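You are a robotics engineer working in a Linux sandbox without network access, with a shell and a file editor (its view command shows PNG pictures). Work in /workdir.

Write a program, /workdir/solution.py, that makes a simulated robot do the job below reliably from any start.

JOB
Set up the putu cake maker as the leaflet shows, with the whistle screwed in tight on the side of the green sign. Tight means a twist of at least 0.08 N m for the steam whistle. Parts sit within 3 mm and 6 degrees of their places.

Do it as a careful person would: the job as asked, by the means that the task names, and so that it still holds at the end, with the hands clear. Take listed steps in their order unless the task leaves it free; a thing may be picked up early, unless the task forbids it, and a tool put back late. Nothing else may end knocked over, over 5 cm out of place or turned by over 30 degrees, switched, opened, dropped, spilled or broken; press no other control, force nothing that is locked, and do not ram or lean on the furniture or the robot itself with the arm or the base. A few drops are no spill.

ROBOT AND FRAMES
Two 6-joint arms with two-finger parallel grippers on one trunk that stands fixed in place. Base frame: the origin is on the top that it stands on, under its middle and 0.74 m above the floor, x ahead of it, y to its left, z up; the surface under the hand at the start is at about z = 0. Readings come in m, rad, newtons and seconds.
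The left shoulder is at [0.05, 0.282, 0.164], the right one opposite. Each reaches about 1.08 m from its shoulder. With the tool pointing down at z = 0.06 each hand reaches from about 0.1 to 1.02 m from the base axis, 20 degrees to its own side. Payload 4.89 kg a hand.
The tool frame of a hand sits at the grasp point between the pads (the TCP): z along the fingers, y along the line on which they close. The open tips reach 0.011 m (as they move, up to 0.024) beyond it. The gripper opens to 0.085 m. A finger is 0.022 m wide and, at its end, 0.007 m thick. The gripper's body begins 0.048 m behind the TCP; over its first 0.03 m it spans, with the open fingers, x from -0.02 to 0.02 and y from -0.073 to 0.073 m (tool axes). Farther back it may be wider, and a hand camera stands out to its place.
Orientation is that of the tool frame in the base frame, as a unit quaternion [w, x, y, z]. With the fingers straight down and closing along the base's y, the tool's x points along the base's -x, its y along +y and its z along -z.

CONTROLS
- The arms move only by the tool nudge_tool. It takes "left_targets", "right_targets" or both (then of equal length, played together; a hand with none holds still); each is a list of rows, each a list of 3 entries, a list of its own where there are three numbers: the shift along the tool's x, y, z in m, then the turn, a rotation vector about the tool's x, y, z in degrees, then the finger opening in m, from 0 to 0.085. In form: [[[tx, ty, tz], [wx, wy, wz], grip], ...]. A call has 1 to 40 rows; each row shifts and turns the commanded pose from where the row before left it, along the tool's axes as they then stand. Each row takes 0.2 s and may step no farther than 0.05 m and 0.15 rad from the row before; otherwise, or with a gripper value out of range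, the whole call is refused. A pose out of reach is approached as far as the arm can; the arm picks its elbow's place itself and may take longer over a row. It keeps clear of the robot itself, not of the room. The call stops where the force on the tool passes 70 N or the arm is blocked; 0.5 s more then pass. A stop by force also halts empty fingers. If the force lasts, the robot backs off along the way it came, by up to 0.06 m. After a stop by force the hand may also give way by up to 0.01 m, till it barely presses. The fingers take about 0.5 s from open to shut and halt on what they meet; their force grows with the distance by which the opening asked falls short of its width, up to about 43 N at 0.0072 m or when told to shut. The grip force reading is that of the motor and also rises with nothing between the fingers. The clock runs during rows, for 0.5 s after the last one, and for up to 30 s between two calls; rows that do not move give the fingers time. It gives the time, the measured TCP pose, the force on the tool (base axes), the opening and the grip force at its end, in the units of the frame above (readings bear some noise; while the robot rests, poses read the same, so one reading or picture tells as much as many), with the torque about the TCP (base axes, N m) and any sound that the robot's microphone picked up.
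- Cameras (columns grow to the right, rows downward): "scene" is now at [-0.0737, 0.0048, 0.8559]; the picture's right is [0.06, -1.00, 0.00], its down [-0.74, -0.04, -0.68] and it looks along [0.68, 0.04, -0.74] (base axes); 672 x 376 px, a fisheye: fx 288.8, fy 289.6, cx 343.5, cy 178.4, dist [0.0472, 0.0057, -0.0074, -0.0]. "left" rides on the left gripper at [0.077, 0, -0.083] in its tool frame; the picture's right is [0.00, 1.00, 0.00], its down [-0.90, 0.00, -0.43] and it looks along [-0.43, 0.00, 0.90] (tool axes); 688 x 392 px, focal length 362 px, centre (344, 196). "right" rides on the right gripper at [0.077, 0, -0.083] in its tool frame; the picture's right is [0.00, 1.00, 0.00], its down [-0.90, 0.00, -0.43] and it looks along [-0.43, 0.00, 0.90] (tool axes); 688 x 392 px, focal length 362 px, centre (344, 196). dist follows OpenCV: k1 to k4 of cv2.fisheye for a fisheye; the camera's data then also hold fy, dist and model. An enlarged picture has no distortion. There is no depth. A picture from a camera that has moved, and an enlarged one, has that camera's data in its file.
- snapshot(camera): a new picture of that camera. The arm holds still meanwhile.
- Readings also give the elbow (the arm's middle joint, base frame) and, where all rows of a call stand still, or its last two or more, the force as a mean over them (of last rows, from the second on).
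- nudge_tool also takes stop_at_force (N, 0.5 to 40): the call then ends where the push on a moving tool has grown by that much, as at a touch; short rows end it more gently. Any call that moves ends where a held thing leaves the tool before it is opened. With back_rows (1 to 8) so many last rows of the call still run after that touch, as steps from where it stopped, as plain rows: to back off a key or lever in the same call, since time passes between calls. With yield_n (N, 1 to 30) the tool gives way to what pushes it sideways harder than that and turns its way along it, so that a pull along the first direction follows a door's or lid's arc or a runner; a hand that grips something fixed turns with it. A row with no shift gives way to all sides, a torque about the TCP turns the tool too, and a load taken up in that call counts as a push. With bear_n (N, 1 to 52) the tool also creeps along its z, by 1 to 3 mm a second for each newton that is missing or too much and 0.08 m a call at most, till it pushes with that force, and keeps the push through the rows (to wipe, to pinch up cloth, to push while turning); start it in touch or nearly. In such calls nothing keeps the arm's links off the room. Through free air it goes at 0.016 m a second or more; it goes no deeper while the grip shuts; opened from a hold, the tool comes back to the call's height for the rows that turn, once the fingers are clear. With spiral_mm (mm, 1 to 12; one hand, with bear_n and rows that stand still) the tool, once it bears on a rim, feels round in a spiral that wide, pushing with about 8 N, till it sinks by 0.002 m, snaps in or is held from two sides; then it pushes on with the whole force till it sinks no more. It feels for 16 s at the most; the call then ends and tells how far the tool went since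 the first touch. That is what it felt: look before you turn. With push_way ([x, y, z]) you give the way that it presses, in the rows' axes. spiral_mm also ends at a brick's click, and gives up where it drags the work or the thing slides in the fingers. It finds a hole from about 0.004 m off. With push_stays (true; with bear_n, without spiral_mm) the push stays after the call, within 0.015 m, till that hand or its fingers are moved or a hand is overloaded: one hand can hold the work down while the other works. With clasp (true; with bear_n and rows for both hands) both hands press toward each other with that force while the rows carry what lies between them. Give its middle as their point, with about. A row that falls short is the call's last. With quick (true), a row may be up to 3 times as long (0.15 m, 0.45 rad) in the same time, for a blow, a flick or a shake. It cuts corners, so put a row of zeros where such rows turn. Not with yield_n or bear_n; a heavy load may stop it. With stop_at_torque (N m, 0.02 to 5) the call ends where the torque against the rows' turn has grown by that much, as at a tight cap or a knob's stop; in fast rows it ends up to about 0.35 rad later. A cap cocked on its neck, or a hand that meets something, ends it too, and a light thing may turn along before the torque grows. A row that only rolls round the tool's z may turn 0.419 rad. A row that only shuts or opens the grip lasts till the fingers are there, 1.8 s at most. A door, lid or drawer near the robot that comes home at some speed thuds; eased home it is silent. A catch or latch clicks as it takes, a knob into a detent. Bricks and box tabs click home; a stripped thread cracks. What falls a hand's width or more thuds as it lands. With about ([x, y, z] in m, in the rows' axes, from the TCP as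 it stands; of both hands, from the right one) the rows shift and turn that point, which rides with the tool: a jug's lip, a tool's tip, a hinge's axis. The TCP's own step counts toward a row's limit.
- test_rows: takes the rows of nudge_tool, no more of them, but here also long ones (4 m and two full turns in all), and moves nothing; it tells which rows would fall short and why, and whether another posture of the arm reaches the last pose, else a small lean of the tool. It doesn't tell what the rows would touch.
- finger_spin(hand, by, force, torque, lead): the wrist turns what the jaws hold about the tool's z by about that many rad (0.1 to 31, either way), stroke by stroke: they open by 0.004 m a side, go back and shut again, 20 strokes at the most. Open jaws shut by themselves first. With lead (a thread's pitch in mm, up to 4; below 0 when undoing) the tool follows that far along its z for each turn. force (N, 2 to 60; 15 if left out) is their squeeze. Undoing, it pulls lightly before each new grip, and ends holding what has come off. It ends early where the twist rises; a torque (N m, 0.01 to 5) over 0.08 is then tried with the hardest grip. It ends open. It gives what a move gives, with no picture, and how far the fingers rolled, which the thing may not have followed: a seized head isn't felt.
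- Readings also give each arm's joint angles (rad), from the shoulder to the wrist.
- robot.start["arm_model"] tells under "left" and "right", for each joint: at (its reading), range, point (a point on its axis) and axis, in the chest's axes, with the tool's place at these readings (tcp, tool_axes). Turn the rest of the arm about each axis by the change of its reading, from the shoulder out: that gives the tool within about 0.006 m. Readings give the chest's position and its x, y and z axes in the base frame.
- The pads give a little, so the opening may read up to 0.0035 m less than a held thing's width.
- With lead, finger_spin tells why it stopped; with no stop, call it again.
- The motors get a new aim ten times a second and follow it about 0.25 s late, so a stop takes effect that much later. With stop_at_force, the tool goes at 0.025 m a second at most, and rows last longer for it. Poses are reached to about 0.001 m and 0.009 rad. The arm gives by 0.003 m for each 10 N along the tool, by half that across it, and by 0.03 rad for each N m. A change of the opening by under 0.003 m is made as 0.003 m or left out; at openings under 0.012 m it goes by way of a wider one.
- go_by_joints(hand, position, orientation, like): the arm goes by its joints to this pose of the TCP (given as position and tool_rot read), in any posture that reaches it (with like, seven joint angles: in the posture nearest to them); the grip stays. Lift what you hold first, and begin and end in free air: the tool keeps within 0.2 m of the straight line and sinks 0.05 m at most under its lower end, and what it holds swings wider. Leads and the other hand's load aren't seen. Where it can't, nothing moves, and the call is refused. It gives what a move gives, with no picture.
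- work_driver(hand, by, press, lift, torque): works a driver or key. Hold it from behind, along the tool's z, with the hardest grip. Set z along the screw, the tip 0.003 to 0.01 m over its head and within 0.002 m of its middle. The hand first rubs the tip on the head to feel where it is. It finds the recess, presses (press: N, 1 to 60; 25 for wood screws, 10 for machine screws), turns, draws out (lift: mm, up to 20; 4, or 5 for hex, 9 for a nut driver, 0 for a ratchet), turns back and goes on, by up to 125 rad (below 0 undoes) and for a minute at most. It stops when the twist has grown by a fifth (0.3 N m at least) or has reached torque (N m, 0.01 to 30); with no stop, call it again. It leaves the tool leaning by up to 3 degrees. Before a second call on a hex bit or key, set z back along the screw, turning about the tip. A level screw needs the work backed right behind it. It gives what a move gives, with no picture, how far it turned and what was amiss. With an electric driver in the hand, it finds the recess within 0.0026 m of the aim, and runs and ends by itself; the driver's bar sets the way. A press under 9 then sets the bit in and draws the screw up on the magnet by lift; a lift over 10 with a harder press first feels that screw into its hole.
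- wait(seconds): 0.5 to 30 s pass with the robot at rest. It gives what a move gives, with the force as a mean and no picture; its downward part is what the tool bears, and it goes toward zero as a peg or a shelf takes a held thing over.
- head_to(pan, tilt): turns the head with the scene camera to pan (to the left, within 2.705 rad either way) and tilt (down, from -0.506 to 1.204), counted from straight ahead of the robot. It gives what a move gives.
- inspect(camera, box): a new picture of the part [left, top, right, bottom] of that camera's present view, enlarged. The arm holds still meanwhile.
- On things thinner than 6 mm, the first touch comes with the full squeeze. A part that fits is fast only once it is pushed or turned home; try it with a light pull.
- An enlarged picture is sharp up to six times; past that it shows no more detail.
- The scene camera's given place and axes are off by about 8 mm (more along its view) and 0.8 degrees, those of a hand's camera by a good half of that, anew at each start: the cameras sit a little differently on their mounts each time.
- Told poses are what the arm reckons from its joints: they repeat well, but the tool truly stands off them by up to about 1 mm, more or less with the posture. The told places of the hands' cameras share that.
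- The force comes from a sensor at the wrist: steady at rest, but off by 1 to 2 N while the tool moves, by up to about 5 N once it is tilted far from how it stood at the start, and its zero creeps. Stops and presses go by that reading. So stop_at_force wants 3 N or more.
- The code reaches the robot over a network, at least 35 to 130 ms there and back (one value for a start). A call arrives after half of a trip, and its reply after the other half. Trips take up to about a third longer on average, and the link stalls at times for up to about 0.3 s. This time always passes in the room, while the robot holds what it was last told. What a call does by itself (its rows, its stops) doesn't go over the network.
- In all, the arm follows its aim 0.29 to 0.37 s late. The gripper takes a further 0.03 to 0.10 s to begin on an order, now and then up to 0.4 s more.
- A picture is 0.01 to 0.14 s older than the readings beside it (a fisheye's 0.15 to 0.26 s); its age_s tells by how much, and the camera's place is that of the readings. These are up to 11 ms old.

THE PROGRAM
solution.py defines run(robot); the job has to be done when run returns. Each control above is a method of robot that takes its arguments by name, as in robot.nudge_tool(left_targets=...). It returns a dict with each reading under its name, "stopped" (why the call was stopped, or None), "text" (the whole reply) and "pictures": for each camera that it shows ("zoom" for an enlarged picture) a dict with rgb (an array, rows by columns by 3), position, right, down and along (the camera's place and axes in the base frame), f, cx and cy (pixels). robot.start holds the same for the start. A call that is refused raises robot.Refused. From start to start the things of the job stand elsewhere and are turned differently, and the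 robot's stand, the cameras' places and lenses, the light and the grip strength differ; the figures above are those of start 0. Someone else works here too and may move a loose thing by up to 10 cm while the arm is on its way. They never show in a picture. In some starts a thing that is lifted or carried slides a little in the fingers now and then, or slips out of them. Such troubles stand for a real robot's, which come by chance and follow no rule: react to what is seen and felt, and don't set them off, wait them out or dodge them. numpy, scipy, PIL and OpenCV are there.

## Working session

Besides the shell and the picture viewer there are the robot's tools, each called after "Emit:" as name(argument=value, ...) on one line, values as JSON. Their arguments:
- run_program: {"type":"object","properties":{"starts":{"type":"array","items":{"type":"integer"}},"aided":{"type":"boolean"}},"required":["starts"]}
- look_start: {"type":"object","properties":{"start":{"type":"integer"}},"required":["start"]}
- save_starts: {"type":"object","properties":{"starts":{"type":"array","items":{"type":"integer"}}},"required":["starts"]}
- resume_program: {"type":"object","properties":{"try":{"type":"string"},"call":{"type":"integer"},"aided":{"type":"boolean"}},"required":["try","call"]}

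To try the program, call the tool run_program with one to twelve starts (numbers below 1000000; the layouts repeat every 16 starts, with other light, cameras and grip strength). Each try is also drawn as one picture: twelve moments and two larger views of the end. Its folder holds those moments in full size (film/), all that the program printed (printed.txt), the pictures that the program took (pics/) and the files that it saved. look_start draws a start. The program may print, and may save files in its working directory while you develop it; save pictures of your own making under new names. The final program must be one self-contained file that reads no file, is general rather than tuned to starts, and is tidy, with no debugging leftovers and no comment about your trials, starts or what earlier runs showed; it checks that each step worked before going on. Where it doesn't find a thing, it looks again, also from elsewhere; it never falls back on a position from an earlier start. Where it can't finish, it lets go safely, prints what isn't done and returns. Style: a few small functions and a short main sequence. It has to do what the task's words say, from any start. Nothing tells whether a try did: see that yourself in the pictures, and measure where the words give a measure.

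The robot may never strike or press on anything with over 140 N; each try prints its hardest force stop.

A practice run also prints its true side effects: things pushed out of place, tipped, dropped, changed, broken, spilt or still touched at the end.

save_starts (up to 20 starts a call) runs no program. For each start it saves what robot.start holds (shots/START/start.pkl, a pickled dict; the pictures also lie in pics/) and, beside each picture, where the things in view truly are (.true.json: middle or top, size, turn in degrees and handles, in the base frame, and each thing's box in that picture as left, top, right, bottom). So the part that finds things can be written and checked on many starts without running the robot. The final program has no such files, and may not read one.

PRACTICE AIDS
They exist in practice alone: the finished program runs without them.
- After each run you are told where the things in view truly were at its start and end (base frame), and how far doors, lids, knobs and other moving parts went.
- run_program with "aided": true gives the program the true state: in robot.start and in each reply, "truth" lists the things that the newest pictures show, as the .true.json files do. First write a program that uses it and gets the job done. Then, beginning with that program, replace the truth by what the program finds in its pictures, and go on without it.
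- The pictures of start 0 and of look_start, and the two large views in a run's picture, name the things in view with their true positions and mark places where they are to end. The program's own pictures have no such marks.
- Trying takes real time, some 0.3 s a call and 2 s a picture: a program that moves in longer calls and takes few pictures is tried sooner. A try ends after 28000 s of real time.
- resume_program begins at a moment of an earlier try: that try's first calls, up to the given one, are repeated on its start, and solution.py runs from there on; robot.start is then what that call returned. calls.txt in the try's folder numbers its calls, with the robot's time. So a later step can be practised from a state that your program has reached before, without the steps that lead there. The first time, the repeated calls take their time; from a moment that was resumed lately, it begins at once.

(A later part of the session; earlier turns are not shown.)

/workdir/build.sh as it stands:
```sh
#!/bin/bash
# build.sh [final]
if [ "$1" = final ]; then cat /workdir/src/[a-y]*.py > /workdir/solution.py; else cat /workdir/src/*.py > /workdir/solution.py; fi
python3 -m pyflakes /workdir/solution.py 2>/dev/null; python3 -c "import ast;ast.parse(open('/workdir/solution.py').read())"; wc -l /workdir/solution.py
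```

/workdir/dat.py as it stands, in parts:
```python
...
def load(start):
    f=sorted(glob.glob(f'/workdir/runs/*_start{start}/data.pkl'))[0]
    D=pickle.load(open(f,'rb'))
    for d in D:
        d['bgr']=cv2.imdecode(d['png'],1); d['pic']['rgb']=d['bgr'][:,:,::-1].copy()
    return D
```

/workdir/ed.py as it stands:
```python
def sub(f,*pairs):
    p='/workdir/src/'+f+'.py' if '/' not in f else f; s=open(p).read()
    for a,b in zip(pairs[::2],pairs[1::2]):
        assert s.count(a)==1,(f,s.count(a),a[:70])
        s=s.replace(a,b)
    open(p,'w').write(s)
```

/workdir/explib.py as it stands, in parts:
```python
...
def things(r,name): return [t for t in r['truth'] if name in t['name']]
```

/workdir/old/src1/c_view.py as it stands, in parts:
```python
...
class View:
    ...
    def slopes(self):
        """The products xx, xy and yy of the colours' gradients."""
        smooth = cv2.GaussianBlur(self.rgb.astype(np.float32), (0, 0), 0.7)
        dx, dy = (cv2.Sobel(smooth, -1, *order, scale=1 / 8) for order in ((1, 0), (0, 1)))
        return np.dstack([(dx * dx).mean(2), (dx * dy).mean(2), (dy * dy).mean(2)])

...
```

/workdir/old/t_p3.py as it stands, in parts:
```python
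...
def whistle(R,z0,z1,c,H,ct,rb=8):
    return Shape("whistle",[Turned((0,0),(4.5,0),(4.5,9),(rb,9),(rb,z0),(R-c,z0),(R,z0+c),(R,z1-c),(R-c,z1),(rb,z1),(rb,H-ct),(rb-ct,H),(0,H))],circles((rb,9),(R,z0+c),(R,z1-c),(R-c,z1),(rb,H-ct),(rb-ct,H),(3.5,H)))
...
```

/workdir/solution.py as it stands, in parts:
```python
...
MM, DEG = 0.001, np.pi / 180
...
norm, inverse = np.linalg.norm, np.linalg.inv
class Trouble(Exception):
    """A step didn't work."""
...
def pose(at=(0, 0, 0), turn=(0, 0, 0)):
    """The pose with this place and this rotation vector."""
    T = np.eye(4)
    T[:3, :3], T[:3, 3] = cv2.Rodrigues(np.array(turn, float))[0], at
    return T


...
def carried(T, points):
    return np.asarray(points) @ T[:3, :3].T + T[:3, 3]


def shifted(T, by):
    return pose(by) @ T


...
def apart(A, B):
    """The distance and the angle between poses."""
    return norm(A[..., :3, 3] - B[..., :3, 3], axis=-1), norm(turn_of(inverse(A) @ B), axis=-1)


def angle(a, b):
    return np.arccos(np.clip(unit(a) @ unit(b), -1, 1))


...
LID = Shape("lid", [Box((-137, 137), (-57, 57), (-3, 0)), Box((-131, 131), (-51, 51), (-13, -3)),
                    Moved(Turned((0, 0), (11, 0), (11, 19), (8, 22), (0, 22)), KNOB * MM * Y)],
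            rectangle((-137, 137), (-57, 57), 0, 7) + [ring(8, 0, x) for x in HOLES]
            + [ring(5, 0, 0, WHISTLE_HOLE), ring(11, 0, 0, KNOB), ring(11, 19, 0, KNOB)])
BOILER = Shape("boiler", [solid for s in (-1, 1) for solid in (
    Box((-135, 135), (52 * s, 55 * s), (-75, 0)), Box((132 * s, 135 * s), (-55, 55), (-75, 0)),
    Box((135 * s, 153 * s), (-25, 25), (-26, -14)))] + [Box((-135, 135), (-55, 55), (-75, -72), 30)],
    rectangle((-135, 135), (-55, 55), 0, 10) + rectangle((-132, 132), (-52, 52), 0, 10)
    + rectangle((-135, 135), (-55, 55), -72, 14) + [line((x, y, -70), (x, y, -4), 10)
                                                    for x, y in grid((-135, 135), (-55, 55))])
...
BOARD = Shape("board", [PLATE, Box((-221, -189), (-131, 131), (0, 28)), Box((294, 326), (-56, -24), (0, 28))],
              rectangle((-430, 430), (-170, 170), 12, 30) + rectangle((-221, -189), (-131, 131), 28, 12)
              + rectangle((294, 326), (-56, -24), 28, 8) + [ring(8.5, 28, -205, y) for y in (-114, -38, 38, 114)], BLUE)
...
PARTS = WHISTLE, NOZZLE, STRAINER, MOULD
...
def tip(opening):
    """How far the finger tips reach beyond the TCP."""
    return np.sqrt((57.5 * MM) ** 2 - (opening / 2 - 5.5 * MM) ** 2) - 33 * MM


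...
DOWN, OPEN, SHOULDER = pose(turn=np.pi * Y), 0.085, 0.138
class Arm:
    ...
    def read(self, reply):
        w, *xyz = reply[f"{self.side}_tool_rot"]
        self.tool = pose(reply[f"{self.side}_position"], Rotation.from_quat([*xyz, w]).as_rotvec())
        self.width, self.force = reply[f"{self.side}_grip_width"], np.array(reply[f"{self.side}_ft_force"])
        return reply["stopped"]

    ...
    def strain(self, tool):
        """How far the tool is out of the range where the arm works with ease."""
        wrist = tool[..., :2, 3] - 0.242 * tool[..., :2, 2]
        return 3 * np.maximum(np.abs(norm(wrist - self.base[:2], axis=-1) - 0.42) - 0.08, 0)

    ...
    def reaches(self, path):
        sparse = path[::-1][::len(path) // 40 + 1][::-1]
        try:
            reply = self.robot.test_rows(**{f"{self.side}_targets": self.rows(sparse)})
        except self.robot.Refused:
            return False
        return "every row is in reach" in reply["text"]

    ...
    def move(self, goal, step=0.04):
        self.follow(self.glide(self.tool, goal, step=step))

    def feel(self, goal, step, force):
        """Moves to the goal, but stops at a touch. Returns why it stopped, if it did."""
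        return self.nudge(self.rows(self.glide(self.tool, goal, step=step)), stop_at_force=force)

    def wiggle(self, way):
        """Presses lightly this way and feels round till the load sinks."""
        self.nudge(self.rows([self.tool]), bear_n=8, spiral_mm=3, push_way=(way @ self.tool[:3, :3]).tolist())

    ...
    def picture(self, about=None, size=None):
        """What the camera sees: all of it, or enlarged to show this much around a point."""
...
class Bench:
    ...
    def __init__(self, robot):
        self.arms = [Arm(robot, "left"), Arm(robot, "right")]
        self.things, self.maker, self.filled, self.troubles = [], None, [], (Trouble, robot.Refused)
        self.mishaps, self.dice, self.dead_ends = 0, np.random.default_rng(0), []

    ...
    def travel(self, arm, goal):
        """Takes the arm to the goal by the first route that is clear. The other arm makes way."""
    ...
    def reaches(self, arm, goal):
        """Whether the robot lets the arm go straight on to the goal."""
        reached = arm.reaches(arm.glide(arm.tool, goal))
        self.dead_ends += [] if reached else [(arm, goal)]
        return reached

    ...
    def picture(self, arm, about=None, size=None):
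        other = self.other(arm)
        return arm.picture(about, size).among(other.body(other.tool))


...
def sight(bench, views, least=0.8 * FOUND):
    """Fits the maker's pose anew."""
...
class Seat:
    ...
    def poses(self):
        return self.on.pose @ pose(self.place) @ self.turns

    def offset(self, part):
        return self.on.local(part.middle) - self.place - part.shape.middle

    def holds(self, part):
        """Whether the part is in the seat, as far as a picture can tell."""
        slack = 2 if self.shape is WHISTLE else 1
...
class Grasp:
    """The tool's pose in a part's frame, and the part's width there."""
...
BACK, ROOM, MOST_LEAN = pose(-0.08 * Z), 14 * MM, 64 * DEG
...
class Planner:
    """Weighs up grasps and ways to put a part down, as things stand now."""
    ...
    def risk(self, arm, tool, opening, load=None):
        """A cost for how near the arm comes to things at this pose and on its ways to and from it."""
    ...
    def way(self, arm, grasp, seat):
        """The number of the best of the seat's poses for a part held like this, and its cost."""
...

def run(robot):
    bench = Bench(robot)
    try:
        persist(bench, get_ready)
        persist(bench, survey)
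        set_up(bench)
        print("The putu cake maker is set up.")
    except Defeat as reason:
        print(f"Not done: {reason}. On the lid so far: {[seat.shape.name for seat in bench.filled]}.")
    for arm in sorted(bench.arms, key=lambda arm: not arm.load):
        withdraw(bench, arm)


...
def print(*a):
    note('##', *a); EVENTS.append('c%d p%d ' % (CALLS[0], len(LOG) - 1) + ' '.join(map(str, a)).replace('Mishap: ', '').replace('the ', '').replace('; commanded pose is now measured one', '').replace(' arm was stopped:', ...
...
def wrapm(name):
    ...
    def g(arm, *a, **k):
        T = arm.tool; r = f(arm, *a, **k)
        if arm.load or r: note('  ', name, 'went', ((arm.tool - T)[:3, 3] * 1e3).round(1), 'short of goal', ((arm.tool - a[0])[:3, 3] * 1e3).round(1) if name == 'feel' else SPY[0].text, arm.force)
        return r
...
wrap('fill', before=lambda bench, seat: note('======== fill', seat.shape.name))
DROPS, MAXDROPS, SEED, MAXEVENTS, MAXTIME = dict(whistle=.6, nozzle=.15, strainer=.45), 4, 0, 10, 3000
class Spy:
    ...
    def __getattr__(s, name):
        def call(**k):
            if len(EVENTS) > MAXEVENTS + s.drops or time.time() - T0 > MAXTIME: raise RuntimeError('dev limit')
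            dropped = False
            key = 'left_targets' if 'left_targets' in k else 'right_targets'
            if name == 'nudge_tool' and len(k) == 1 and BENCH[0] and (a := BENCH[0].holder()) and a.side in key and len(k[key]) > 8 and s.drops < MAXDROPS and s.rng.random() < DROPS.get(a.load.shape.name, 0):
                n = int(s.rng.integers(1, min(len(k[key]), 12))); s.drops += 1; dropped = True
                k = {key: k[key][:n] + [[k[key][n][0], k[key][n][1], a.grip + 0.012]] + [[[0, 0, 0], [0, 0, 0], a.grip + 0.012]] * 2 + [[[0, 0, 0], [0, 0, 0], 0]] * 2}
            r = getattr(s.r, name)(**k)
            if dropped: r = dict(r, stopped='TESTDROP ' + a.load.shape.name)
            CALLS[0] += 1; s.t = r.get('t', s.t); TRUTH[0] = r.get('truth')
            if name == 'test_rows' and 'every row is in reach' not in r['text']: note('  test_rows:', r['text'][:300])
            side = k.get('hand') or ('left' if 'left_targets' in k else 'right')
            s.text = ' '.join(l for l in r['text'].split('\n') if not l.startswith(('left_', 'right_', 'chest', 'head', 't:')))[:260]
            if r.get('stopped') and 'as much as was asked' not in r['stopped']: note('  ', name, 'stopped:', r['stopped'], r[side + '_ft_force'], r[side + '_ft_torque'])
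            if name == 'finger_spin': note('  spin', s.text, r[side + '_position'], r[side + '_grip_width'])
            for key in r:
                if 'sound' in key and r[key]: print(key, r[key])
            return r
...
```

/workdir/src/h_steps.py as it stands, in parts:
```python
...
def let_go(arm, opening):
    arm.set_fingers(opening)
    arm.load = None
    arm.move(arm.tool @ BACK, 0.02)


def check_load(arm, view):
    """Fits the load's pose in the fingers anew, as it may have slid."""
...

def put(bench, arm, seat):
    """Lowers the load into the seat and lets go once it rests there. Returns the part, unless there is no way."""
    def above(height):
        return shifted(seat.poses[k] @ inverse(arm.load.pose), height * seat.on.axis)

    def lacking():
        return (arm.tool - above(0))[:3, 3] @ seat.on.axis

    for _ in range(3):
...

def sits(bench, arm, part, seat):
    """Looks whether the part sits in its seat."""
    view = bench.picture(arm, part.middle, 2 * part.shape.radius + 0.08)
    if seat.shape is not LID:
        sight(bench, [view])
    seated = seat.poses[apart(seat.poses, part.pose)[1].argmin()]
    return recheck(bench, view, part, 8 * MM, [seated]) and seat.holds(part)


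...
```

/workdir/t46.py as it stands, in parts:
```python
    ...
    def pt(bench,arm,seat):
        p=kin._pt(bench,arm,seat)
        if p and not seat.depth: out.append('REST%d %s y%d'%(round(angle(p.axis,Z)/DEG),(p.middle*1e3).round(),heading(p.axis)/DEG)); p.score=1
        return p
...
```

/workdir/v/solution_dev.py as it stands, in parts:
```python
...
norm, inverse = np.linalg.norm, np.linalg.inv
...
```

```bash
cd /workdir && python3 - <<'E'
from ed import sub
sub('g_plan','''    merit = np.minimum(room, 0.085) - 0.2 * norm(above - [0.4, -0.05, 0.05], axis=1)
''','''    handy = [0.4, -0.05, 0.05] + 0.12 * np.sin(2 * bench.mishaps) * Y
    merit = np.minimum(room, 0.11) - 0.2 * norm(above - handy, axis=1)
''')
E
OMP_NUM_THREADS=1 python3 t46.py | cut -c1-700
(OMP_NUM_THREADS=1 timeout 500 python3 t39.py whistle 87 14 5 > v/o1.txt & OMP_NUM_THREADS=1 timeout 500 python3 t39.py strainer 105 14 5 > v/o2.txt; wait); cut -c1-250 v/o1.txt v/o2.txt
```

```text
[ 0.32866988 -0.41173999  0.02730721] 104.51797438866943
mould R(t0 l0 w38 c0.0) >0 REST0 [396. -44.  37.] y87 whistle R(t105 l15 w19 c0.9) >3 REST87 [ 435. -145.   16.] y0 whistle R(t87 l3 w19 c1.4) >3 REST87 [ 435. -145.   16.] y0 whistle R(t87 l3 w19 c1.4) >3 REST87 [ 435. -145.   16.] y0 whistle R(t87 l3 w19 c1.4) >3 REST87 [ 435. -145.   16.] y0 whistle R(t87 l3 w19 c1.4) >3 REST87 [ 435. -145.   16.] y0 [no arm gets the whistle to its place.] whistle R(t87 l3 w19 c1.4) >3 REST87 [ 435. -145.   16.] y0 whistle R(t87 l3 w19 c1.4) >3 REST87 [ 435. -145.   16.] y0 whistle R(t87 l3 w19 c1.4) >3 REST87 [ 435. -145.   16.] y0 whistle R(t87 l3 w19 c1.4) >3 REST87 [ 435. -145.   16.] y0 whistle R(t87 l3 w19 c1.4) >3 REST87 [ 435. -145.   16.] y0 whis
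9 [ 202. -208.   21.] (12, 'maker') [there is no way to grip a whistle.] FAILED cpu 68
1 [ 224. -425.   21.] (39, 'maker') [there is no way to grip a whistle.] FAILED cpu 26
1 [ 234. -210.   99.] (100, 'leaflet') L(t87 l27 w16 c2.0) >60 cpu 6
2 [ 251. -354.   21.] (14, 'maker') R(t87 l33 w16 c2.0) >33 REST87 R(t87 l42 w19 c1.4) >45 cpu 11
3 [ 299. -306.   21.] (15, 'maker') [there is no way to grip a whistle.] FAILED cpu 52
1 [ 300. -346.   99.] (76, 'mould') R(t87 l3 w19 c0.9) >3 REST87 L(t87 l27 w19 c1.4) >60 cpu 6
3 [ 269. -231.   99.] (100, 'leaflet') R(t87 l57 w19 c1.4) >30 cpu 7
13 [ 185. -182.   99.] (100, 'leaflet') R(t87 l57 w19 c1.4) >30 cpu 7
2 [ 405. -188.   21.] (72, 'maker') R(t87 l27 w16 c2.0) >60 cpu 4
9 [ 258. -197.   21.] (39, 'mould') R(t87 l15 w19 c2.4) >3 REST87 R(t87 l42 w19 c1.4) >45 cpu 11
2 [ 288. -415.   21.] (1, 'stands') R(t87 l15 w59 c3.0) >3 REST87 R(t87 l42 w19 c1.4) >45 cpu 5
1 [ 232. -354.   99.] (100, 'leaflet') R(t87 l15 w19 c0.4) >3 REST87 L(t87 l27 w19 c1.4) >60 cpu 11
9 [ 219. -347.   21.] (18, 'mould') R(t87 l27 w19 c1.4) >60 cpu 4
11 [ 368. -357.   21.] (17, 'mould') R(t87 l3 w19 c0.9) >3 REST87 L(t87 l27 w19 c1.4) >60 cpu 9
9 [141. 123.  16.] (59, 'stands') L(t105 l0 w37 c0.2) >0 REST105 R(t105 l30 w37 c0.2) >40 REST35 R(t0 l0 w27 c0.0) >0 cpu 8
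11 [195.  18.  28.] (13, 'maker') R(t105 l0 w37 c0.2) >0 REST105 R(t105 l30 w37 c0.2) >40 REST35 R(t0 l0 w27 c0.0) >0 cpu 9
11 [189. -51.  28.] (10, 'maker') [there is no way to grip a strainer.] FAILED cpu 30
5 [158. 158.  16.] (73, 'stands') L(t105 l45 w37 c0.2) >25 REST35 R(t0 l0 w27 c0.0) >0 cpu 5
3 [193. 100.  28.] (14, 'stands') L(t105 l45 w27 c1.5) >60 cpu 4
13 [317. 218.  28.] (11, 'stands') L(t105 l47 w37 c0.2) >25 REST35 R(t0 l0 w27 c0.0) >0 cpu 5
6 [ 242. -109.  106.] (100, 'leaflet') R(t105 l39 w37 c0.9) >30 REST105 L(t105 l60 w27 c1.5) >45 cpu 9
6 [178. -67.  28.] (28, 'maker') R(t105 l21 w37 c0.2) >55 REST35 R(t0 l0 w27 c0.0) >0 cpu 5
2 [275. 206.  28.] (96, 'stands') L(t105 l21 w37 c0.2) >55 REST35 R(t0 l0 w27 c0.0) >0 cpu 3
2 [279. -26.  28.] (2, 'maker') [there is no way to grip a strainer.] FAILED cpu 36
1 [105. -44.  16.] (6, 'mast') R(t105 l30 w27 c1.5) >40 REST35 R(t0 l0 w27 c0.0) >0 cpu 6
5 [287.  22.  28.] (20, 'maker') L(t105 l21 w27 c1.5) >55 REST35 R(t0 l0 w27 c0.0) >0 cpu 3
3 [223. 132.  28.] (17, 'stands') L(t105 l60 w27 c1.5) >45 cpu 4
2 [245. 171.  28.] (61, 'stands') L(t105 l21 w37 c0.2) >55 REST35 R(t0 l0 w27 c0.0) >0 cpu 4
```

```bash
cd /workdir && sed -i "s/p.score=1$/p.score=1; p.pose=shifted(p.pose,(.012-p.skin[:,2].min())*Z)/" t46.py && grep -n "REST" t46.py | cut -c1-220 && OMP_NUM_THREADS=1 python3 t46.py | cut -c1-600; diff -r old/src_ctx9a src
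```

```text
22:        if p and not seat.depth: out.append('REST%d %s y%d'%(round(angle(p.axis,Z)/DEG),(p.middle*1e3).round(),heading(p.axis)/DEG)); p.score=1; p.pose=shifted(p.pose,(.012-p.skin[:,2].min())*Z)
[ 0.32866988 -0.41173999  0.02730721] 104.51797438866943
mould R(t0 l0 w38 c0.0) >0 REST0 [396. -44.  37.] y87 whistle R(t105 l15 w19 c0.9) >3 REST87 [ 435. -145.   16.] y0 whistle R(t87 l42 w19 c1.4) >45 11.479812145233154
diff -r old/src_ctx9a/b_shapes.py src/b_shapes.py
250c250
< TILTS = {WHISTLE: (0, 87), NOZZLE: (0, 22, 42, 61, 180), STRAINER: (0, 35, 105, 180), MOULD: (0, 90)}
---
> TILTS = {WHISTLE: (0, 87, 110), NOZZLE: (0, 22, 42, 61, 180), STRAINER: (0, 35, 105, 180), MOULD: (0, 90)}
diff -r old/src_ctx9a/f_survey.py src/f_survey.py
93c93
<     """If the part lies flat on the table, the board or the lid, that tells its tilt and its distance best."""
---
>     """A fallen part rests on the table, the board or the lid. That tells its distance best, and its tilt if flat."""
95c95,97
<     flat = Thing(part.shape, turned(part.pose, error * unit(np.cross(Z, part.axis)), part.middle))
---
>     flat, ray = abs(error) < 8 * DEG, view.eye - part.middle
>     lying = Thing(part.shape, turned(part.pose, flat * error * unit(np.cross(Z, part.axis)), part.middle))
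>     foot = part.middle if flat else min(part.skin, key=lambda point: point[2])
97,100c99,102
<     floor = max([z for z in tops for t in things if t.distance(np.r_[part.middle[:2], z - MM]) < 0], default=0)
<     sunk, ray = floor - flat.skin[:, 2].min(), view.eye - part.middle
<     if abs(error) < 8 * DEG and -4 * MM < sunk < 15 * MM:
<         return Thing(part.shape, shifted(flat.pose, sunk * ray / ray[2]), part.score)
---
>     floor = max([z for z in tops for t in things if t.distance(np.r_[foot[:2], z - MM]) < 0], default=0)
>     sunk = floor - lying.skin[:, 2].min()
>     if part.axis[2] < 0.7 and -4 * MM < sunk < 15 * MM:
>         return Thing(part.shape, shifted(lying.pose, sunk * ray / ray[2]), part.score)
diff -r old/src_ctx9a/g_plan.py src/g_plan.py
151c151,152
<     merit = np.minimum(room, 0.085) - 0.2 * norm(above - [0.4, -0.05, 0.05], axis=1)
---
>     handy = [0.4, -0.05, 0.05] + 0.12 * np.sin(2 * bench.mishaps) * Y
>     merit = np.minimum(room, 0.11) - 0.2 * norm(above - handy, axis=1)
diff -r old/src_ctx9a/h_steps.py src/h_steps.py
48a49
>     return arm
diff -r old/src_ctx9a/i_job.py src/i_job.py
17,18c17,18
<     """Picks up a part for the seat, or else to put it where it is easier to take. Returns the arm."""
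<     for part in candidates(bench, seat):
---
>     """Picks up a part for the seat, or else a neighbour that is in the fingers' way. Returns the arm."""
>     for part in (parts := candidates(bench, seat)):
20,21c20
<             lift(bench, arm, part)
<             return arm
---
>             return lift(bench, arm, part)
24a24,27
>     for other in bench.all(*PARTS):
>         if other not in parts and any(between(other, part) < 0.02 for part in bench.all(seat.shape)):
>             if arm := grip(bench, other, next(resting_places(bench, other))):
>                 return lift(bench, arm, other)
52c55
<     for _ in range(5):
---
>     for _ in range(6):
54c57
<         if part := put(bench, arm, seat):
---
>         if arm.load.shape is seat.shape and (part := put(bench, arm, seat)):
```

```bash
cd /workdir && ./build.sh final && awk 'length>120{print FILENAME":"FNR": "length": "$0}' src/[a-y]*.py; python3 -m pyflakes --version; python3 - <<'E'
import ast,re,collections
s=open('/workdir/solution.py').read(); t=ast.parse(s)
names=collections.Counter(re.findall(r'[A-Za-z_]\w*',s))
for n in ast.walk(t):
    if isinstance(n,(ast.FunctionDef,ast.ClassDef)) and names[n.name]<2: print('unused',n.name)
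    if isinstance(n,ast.Name) and isinstance(n.ctx,ast.Store) and names[n.id]<2: print('unused var',n.id)
    if isinstance(n,ast.Attribute) and isinstance(n.ctx,ast.Store) and len(re.findall(r'\.'+n.attr+r'\b',s))<2: print('unused attr',n.attr)
    if isinstance(n,ast.alias) and names[(n.asname or n.name)]<2: print('unused import',n.name)
fs=[(n.end_lineno-n.lineno+1,n.name) for n in ast.walk(t) if isinstance(n,ast.FunctionDef)]
print(len(fs),sorted(fs)[::-1][:14])
E
```

```text
1550 /workdir/solution.py
src/b_shapes.py:270: 121:     return [np.add(points, [0, opening / 2 / MM, tip(opening) / MM]) * [1, s, 1] for points in drawings for s in (-1, 1)]
src/c_view.py:144: 121:         strong = np.minimum((self.slopes[..., 0] + self.slopes[..., 2]) / 12 ** 2, 1) * cv2.erode(plain, np.ones((7, 7)))
src/e_bench.py:119: 122:             costs.append(3 * angle(-camera[:3, 2], side) + 0.4 * apart(tool, DOWN)[1] + arm.strain(tool) + bool(arm.load))
src/f_survey.py:113: 121:         return place[0] > 0.02 and norm((place - spot)[:2]) < reach and norm((place - feet)[:, :2], axis=1).min() > 0.105
src/g_plan.py:81: 123:             ways = [(None, tool @ BACK)] + [(load if z > 0.03 else None, shifted(tool, z * Z)) for z in (0.012, 0.04, 0.1)]
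src/h_steps.py:127: 123:     if not (sits(bench, arm, whistle, seat) and tight and (whistle.pose - seat.poses[k])[:3, 3] @ seat.on.axis < 2.5 * MM):
unused attr force
177 [(32, 'put'), (25, 'scan'), (23, 'face'), (21, 'refine'), (20, 'travel'), (19, 'reach_for'), (19, 'posture'), (18, 'roomy_place'), (17, 'rated'), (17, 'grasp'), (16, 'screw_in'), (15, 'picture'), (14, 'find_large'), (13, 'resting_places')]
python3.13: No module named pyflakes
```

```bash
cd /workdir && python3 - <<'E'
from ed import sub
sub('b_shapes','''    return [np.add(points, [0, opening / 2 / MM, tip(opening) / MM]) * [1, s, 1] for points in drawings for s in (-1, 1)]
''','''    origin = np.array([0, opening / 2, tip(opening)]) / MM
    return [(origin + points) * [1, s, 1] for points in drawings for s in (-1, 1)]
''')
sub('c_view','''        strong = np.minimum((self.slopes[..., 0] + self.slopes[..., 2]) / 12 ** 2, 1) * cv2.erode(plain, np.ones((7, 7)))
''','''        steep = self.slopes[..., 0] + self.slopes[..., 2]
        strong = np.minimum(steep / 12 ** 2, 1) * cv2.erode(plain, np.ones((7, 7)))
''')
sub('e_bench','''            costs.append(3 * angle(-camera[:3, 2], side) + 0.4 * apart(tool, DOWN)[1] + arm.strain(tool) + bool(arm.load))
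''','''            effort = 0.4 * apart(tool, DOWN)[1] + arm.strain(tool) + bool(arm.load)
            costs.append(3 * angle(-camera[:3, 2], side) + effort)
''','''(Trouble, robot.Refused)''','''(Trouble, robot.Refused, ValueError)''')
sub('f_survey','''        return place[0] > 0.02 and norm((place - spot)[:2]) < reach and norm((place - feet)[:, :2], axis=1).min() > 0.105
''','''        off_robot = place[0] > 0.02 and norm((place - feet)[:, :2], axis=1).min() > 0.105
        return off_robot and norm((place - spot)[:2]) < reach
''')
sub('g_plan','''            ways = [(None, tool @ BACK)] + [(load if z > 0.03 else None, shifted(tool, z * Z)) for z in (0.012, 0.04, 0.1)]
''','''            ways = [(None, tool @ BACK), (None, shifted(tool, 0.012 * Z))]
            ways += [(load, shifted(tool, z * Z)) for z in (0.04, 0.1)]
''','''        return self.on.pose @ pose(self.place) @ self.turns

''','''        return self.on.pose @ pose(self.place) @ self.turns

    def above(self, k, load, height):
        """The tool's pose that holds the load this high over the seat's pose number k."""
        return shifted(self.poses[k] @ inverse(load.pose), height * self.on.axis)

''')
sub('d_arm','''        self.width, self.force = reply[f"{self.side}_grip_width"], np.array(reply[f"{self.side}_ft_force"])
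''','''        self.width = reply[f"{self.side}_grip_width"]
''')
s=open('src/h_steps.py').read(); a=s.index('def put('); b=s.index('def sits(')
sub('h_steps',s[a:b],'''def lower(arm, seat, k):
    """Lowers the load by feel till it rests in the seat. Where it catches on the rim, it is eased in."""
    def lacking():
        return (arm.tool - above(0))[:3, 3] @ seat.on.axis

    above = partial(seat.above, k, arm.load)
    arm.move(above(seat.depth + 5 * MM), 0.015)
    arm.move(above(seat.depth + 4 * MM))
    touched = arm.feel(above(-5 * MM), 0.001, 4)
    if seat.short < lacking() < seat.depth + 3 * MM:
        touched = arm.feel(shifted(arm.tool, -(lacking() + 5 * MM) * seat.on.axis), 0.001, 7)
    if seat.short < lacking() < seat.depth + 3 * MM:
        arm.wiggle(-seat.on.axis)
    if not touched or lacking() > seat.short:
        arm.move(above(seat.depth + 0.02), 0.015)
        raise Trouble(f"the {seat.shape.name} doesn't go in")


def put(bench, arm, seat):
    """Carries the load to the seat, looks at both, and puts it in. Returns the part, unless there is no way."""
    for _ in range(3):
        k, _ = Planner(bench).way(arm, Grasp(inverse(arm.load.pose), arm.grip), seat)
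        if k is None:
            break
        above = partial(seat.above, k, arm.load)
        bench.travel(arm, above(seat.depth + 0.035))
        view = bench.picture(arm, carried(seat.poses[k], 0.03 * Z), 2 * seat.shape.radius + 0.09)
        if seat.on.shape not in (BOARD, BOILER):
            sight(bench, [view])
        check_load(arm, view)
        if Planner(bench).risk(arm, above(seat.short), arm.grip) < np.inf and bench.reaches(arm, above(0)):
            lower(arm, seat, k)
            bench.things.append(arm.held)
            let_go(arm, arm.grip + 8 * MM)
            return bench.things[-1]
    return None


''','''    if not (sits(bench, arm, whistle, seat) and tight and (whistle.pose - seat.poses[k])[:3, 3] @ seat.on.axis < 2.5 * MM):
''','''    if not (sits(bench, arm, whistle, seat) and tight and seat.offset(whistle)[2] < 2.5 * MM):
''')
sub('y_run','''def run(robot):''','''def undone(bench):
    """The names of the parts that aren't in their places."""
    names = [LID.name] * (not bench.maker or bench.maker.shape is BOILER)
    for shape, count in zip(PARTS, (1, 4, 4, 4)):
        names += [shape.name] * (count - sum(seat.shape is shape for seat in bench.filled))
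    return names


def run(robot):''','''    except Defeat as reason:
        print(f"Not done: {reason}. On the lid so far: {[seat.shape.name for seat in bench.filled]}.")
''','''    except Exception as reason:
        print(f"Not done, since {reason}. Still to be fitted: {', '.join(undone(bench))}.")
''')
sub('z_debug',"SPY[0].text, arm.force)","SPY[0].text, SPY[0].force)","            s.text = ","            s.force = r.get(side + '_ft_force'); s.text = ","dict(whistle=.6, nozzle=.15, strainer=.45), 4, 0, 10, 3000","{}, 4, 0, 10, 3000")
E
./build.sh final; awk 'length>120{print FILENAME":"FNR": "length}' solution.py; OMP_NUM_THREADS=1 python3 kin.py 0 4 13 | cut -c1-400; OMP_NUM_THREADS=1 python3 t46.py | cut -c1-300
```

```text
1571 /workdir/solution.py
0 bR(0/0)>0 lR(4/4)>0 wR(0/14)>14>0 nL(0/0)>0 nL(0/0)>0 nR(0/0)>0 nL(0/0)>0 sL(0/0)>0 sL(0/0)>0 sL(0/0)>0 sR(39/12)>30 mR(0/0)>0 mR(0/29)>29 mR(0/0)>0 mR(0/0)>0 cpu 37 sim 386
4 bR(4/4)>0 lR(0/0)>0 wR(0/14)>14>0 nR(0/0)>0 nR(0/0)>0 nL(0/0)>0 nR(60/32)>30 sR(0/0)>0 sR(0/0)>0 sL(0/0)>0 sL(0/0)>0 mR(0/29)>29 mR(0/0)>0 mR(0/0)>0 mR(0/0)>0 cpu 44 sim 373
13 lR(0/0)>0 wR(0/14)>14>0 nL(0/0)>0 nL(0/14)>14 nL(0/0)>0 nL(61/16)>44 sL(0/0)>0 sL(0/0)>0 sL(0/14)>14 sL(0/0)>0 mR(0/14)>14 mR(0/0)>0 mR(0/14)>14 mR(90/45)>44 cpu 51 sim 367
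[ 0.32866988 -0.41173999  0.02730721] 104.51797438866943
mould R(t0 l0 w38 c0.0) >0 REST0 [396. -44.  37.] y87 whistle R(t105 l15 w19 c0.9) >3 REST87 [ 435. -145.   16.] y0 whistle R(t87 l42 w19 c1.4) >45 10.744935989379883
```

```bash
cd /workdir && ./build.sh final && cp -r src old/src_ctx9b && grep -c -i "debug\|pickle\|truth" solution.py; tail -42 solution.py
```

```text
1571 /workdir/solution.py
0
        persist(bench, make_room)
    persist(bench, turn_to_sign)
    persist(bench, fill, Seat(LID, 3 * MM * Z, 10 * MM, 4.5 * MM, bench.maker, spins(1)))
    seats = seats_on(bench.maker)
    for seat in seats:
        persist(bench, fill, seat)
    for seat in seats[-4:]:
        bench.set_filled([other for other in seats if other is not seat])
        persist(bench, fill, seat)


def withdraw(bench, arm):
    """Empties the hand, on a free place or else on what lies below it, and parks the arm."""
    with suppress(*bench.troubles):
        if arm.load:
            set_down(bench, arm)
    with suppress(*bench.troubles):
        if arm.load:
            arm.feel(shifted(arm.tool, -arm.tool[2, 3] * Z), 0.025, 4)
            let_go(arm, arm.grip + ROOM)
        bench.park(arm)


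def undone(bench):
    """The names of the parts that aren't in their places."""
    names = [LID.name] * (not bench.maker or bench.maker.shape is BOILER)
    for shape, count in zip(PARTS, (1, 4, 4, 4)):
        names += [shape.name] * (count - sum(seat.shape is shape for seat in bench.filled))
    return names


def run(robot):
    bench = Bench(robot)
    try:
        persist(bench, get_ready)
        persist(bench, survey)
        set_up(bench)
        print("The putu cake maker is set up.")
    except Exception as reason:
        print(f"Not done, since {reason}. Still to be fitted: {', '.join(undone(bench))}.")
    for arm in sorted(bench.arms, key=lambda arm: not arm.load):
        withdraw(bench, arm)
```

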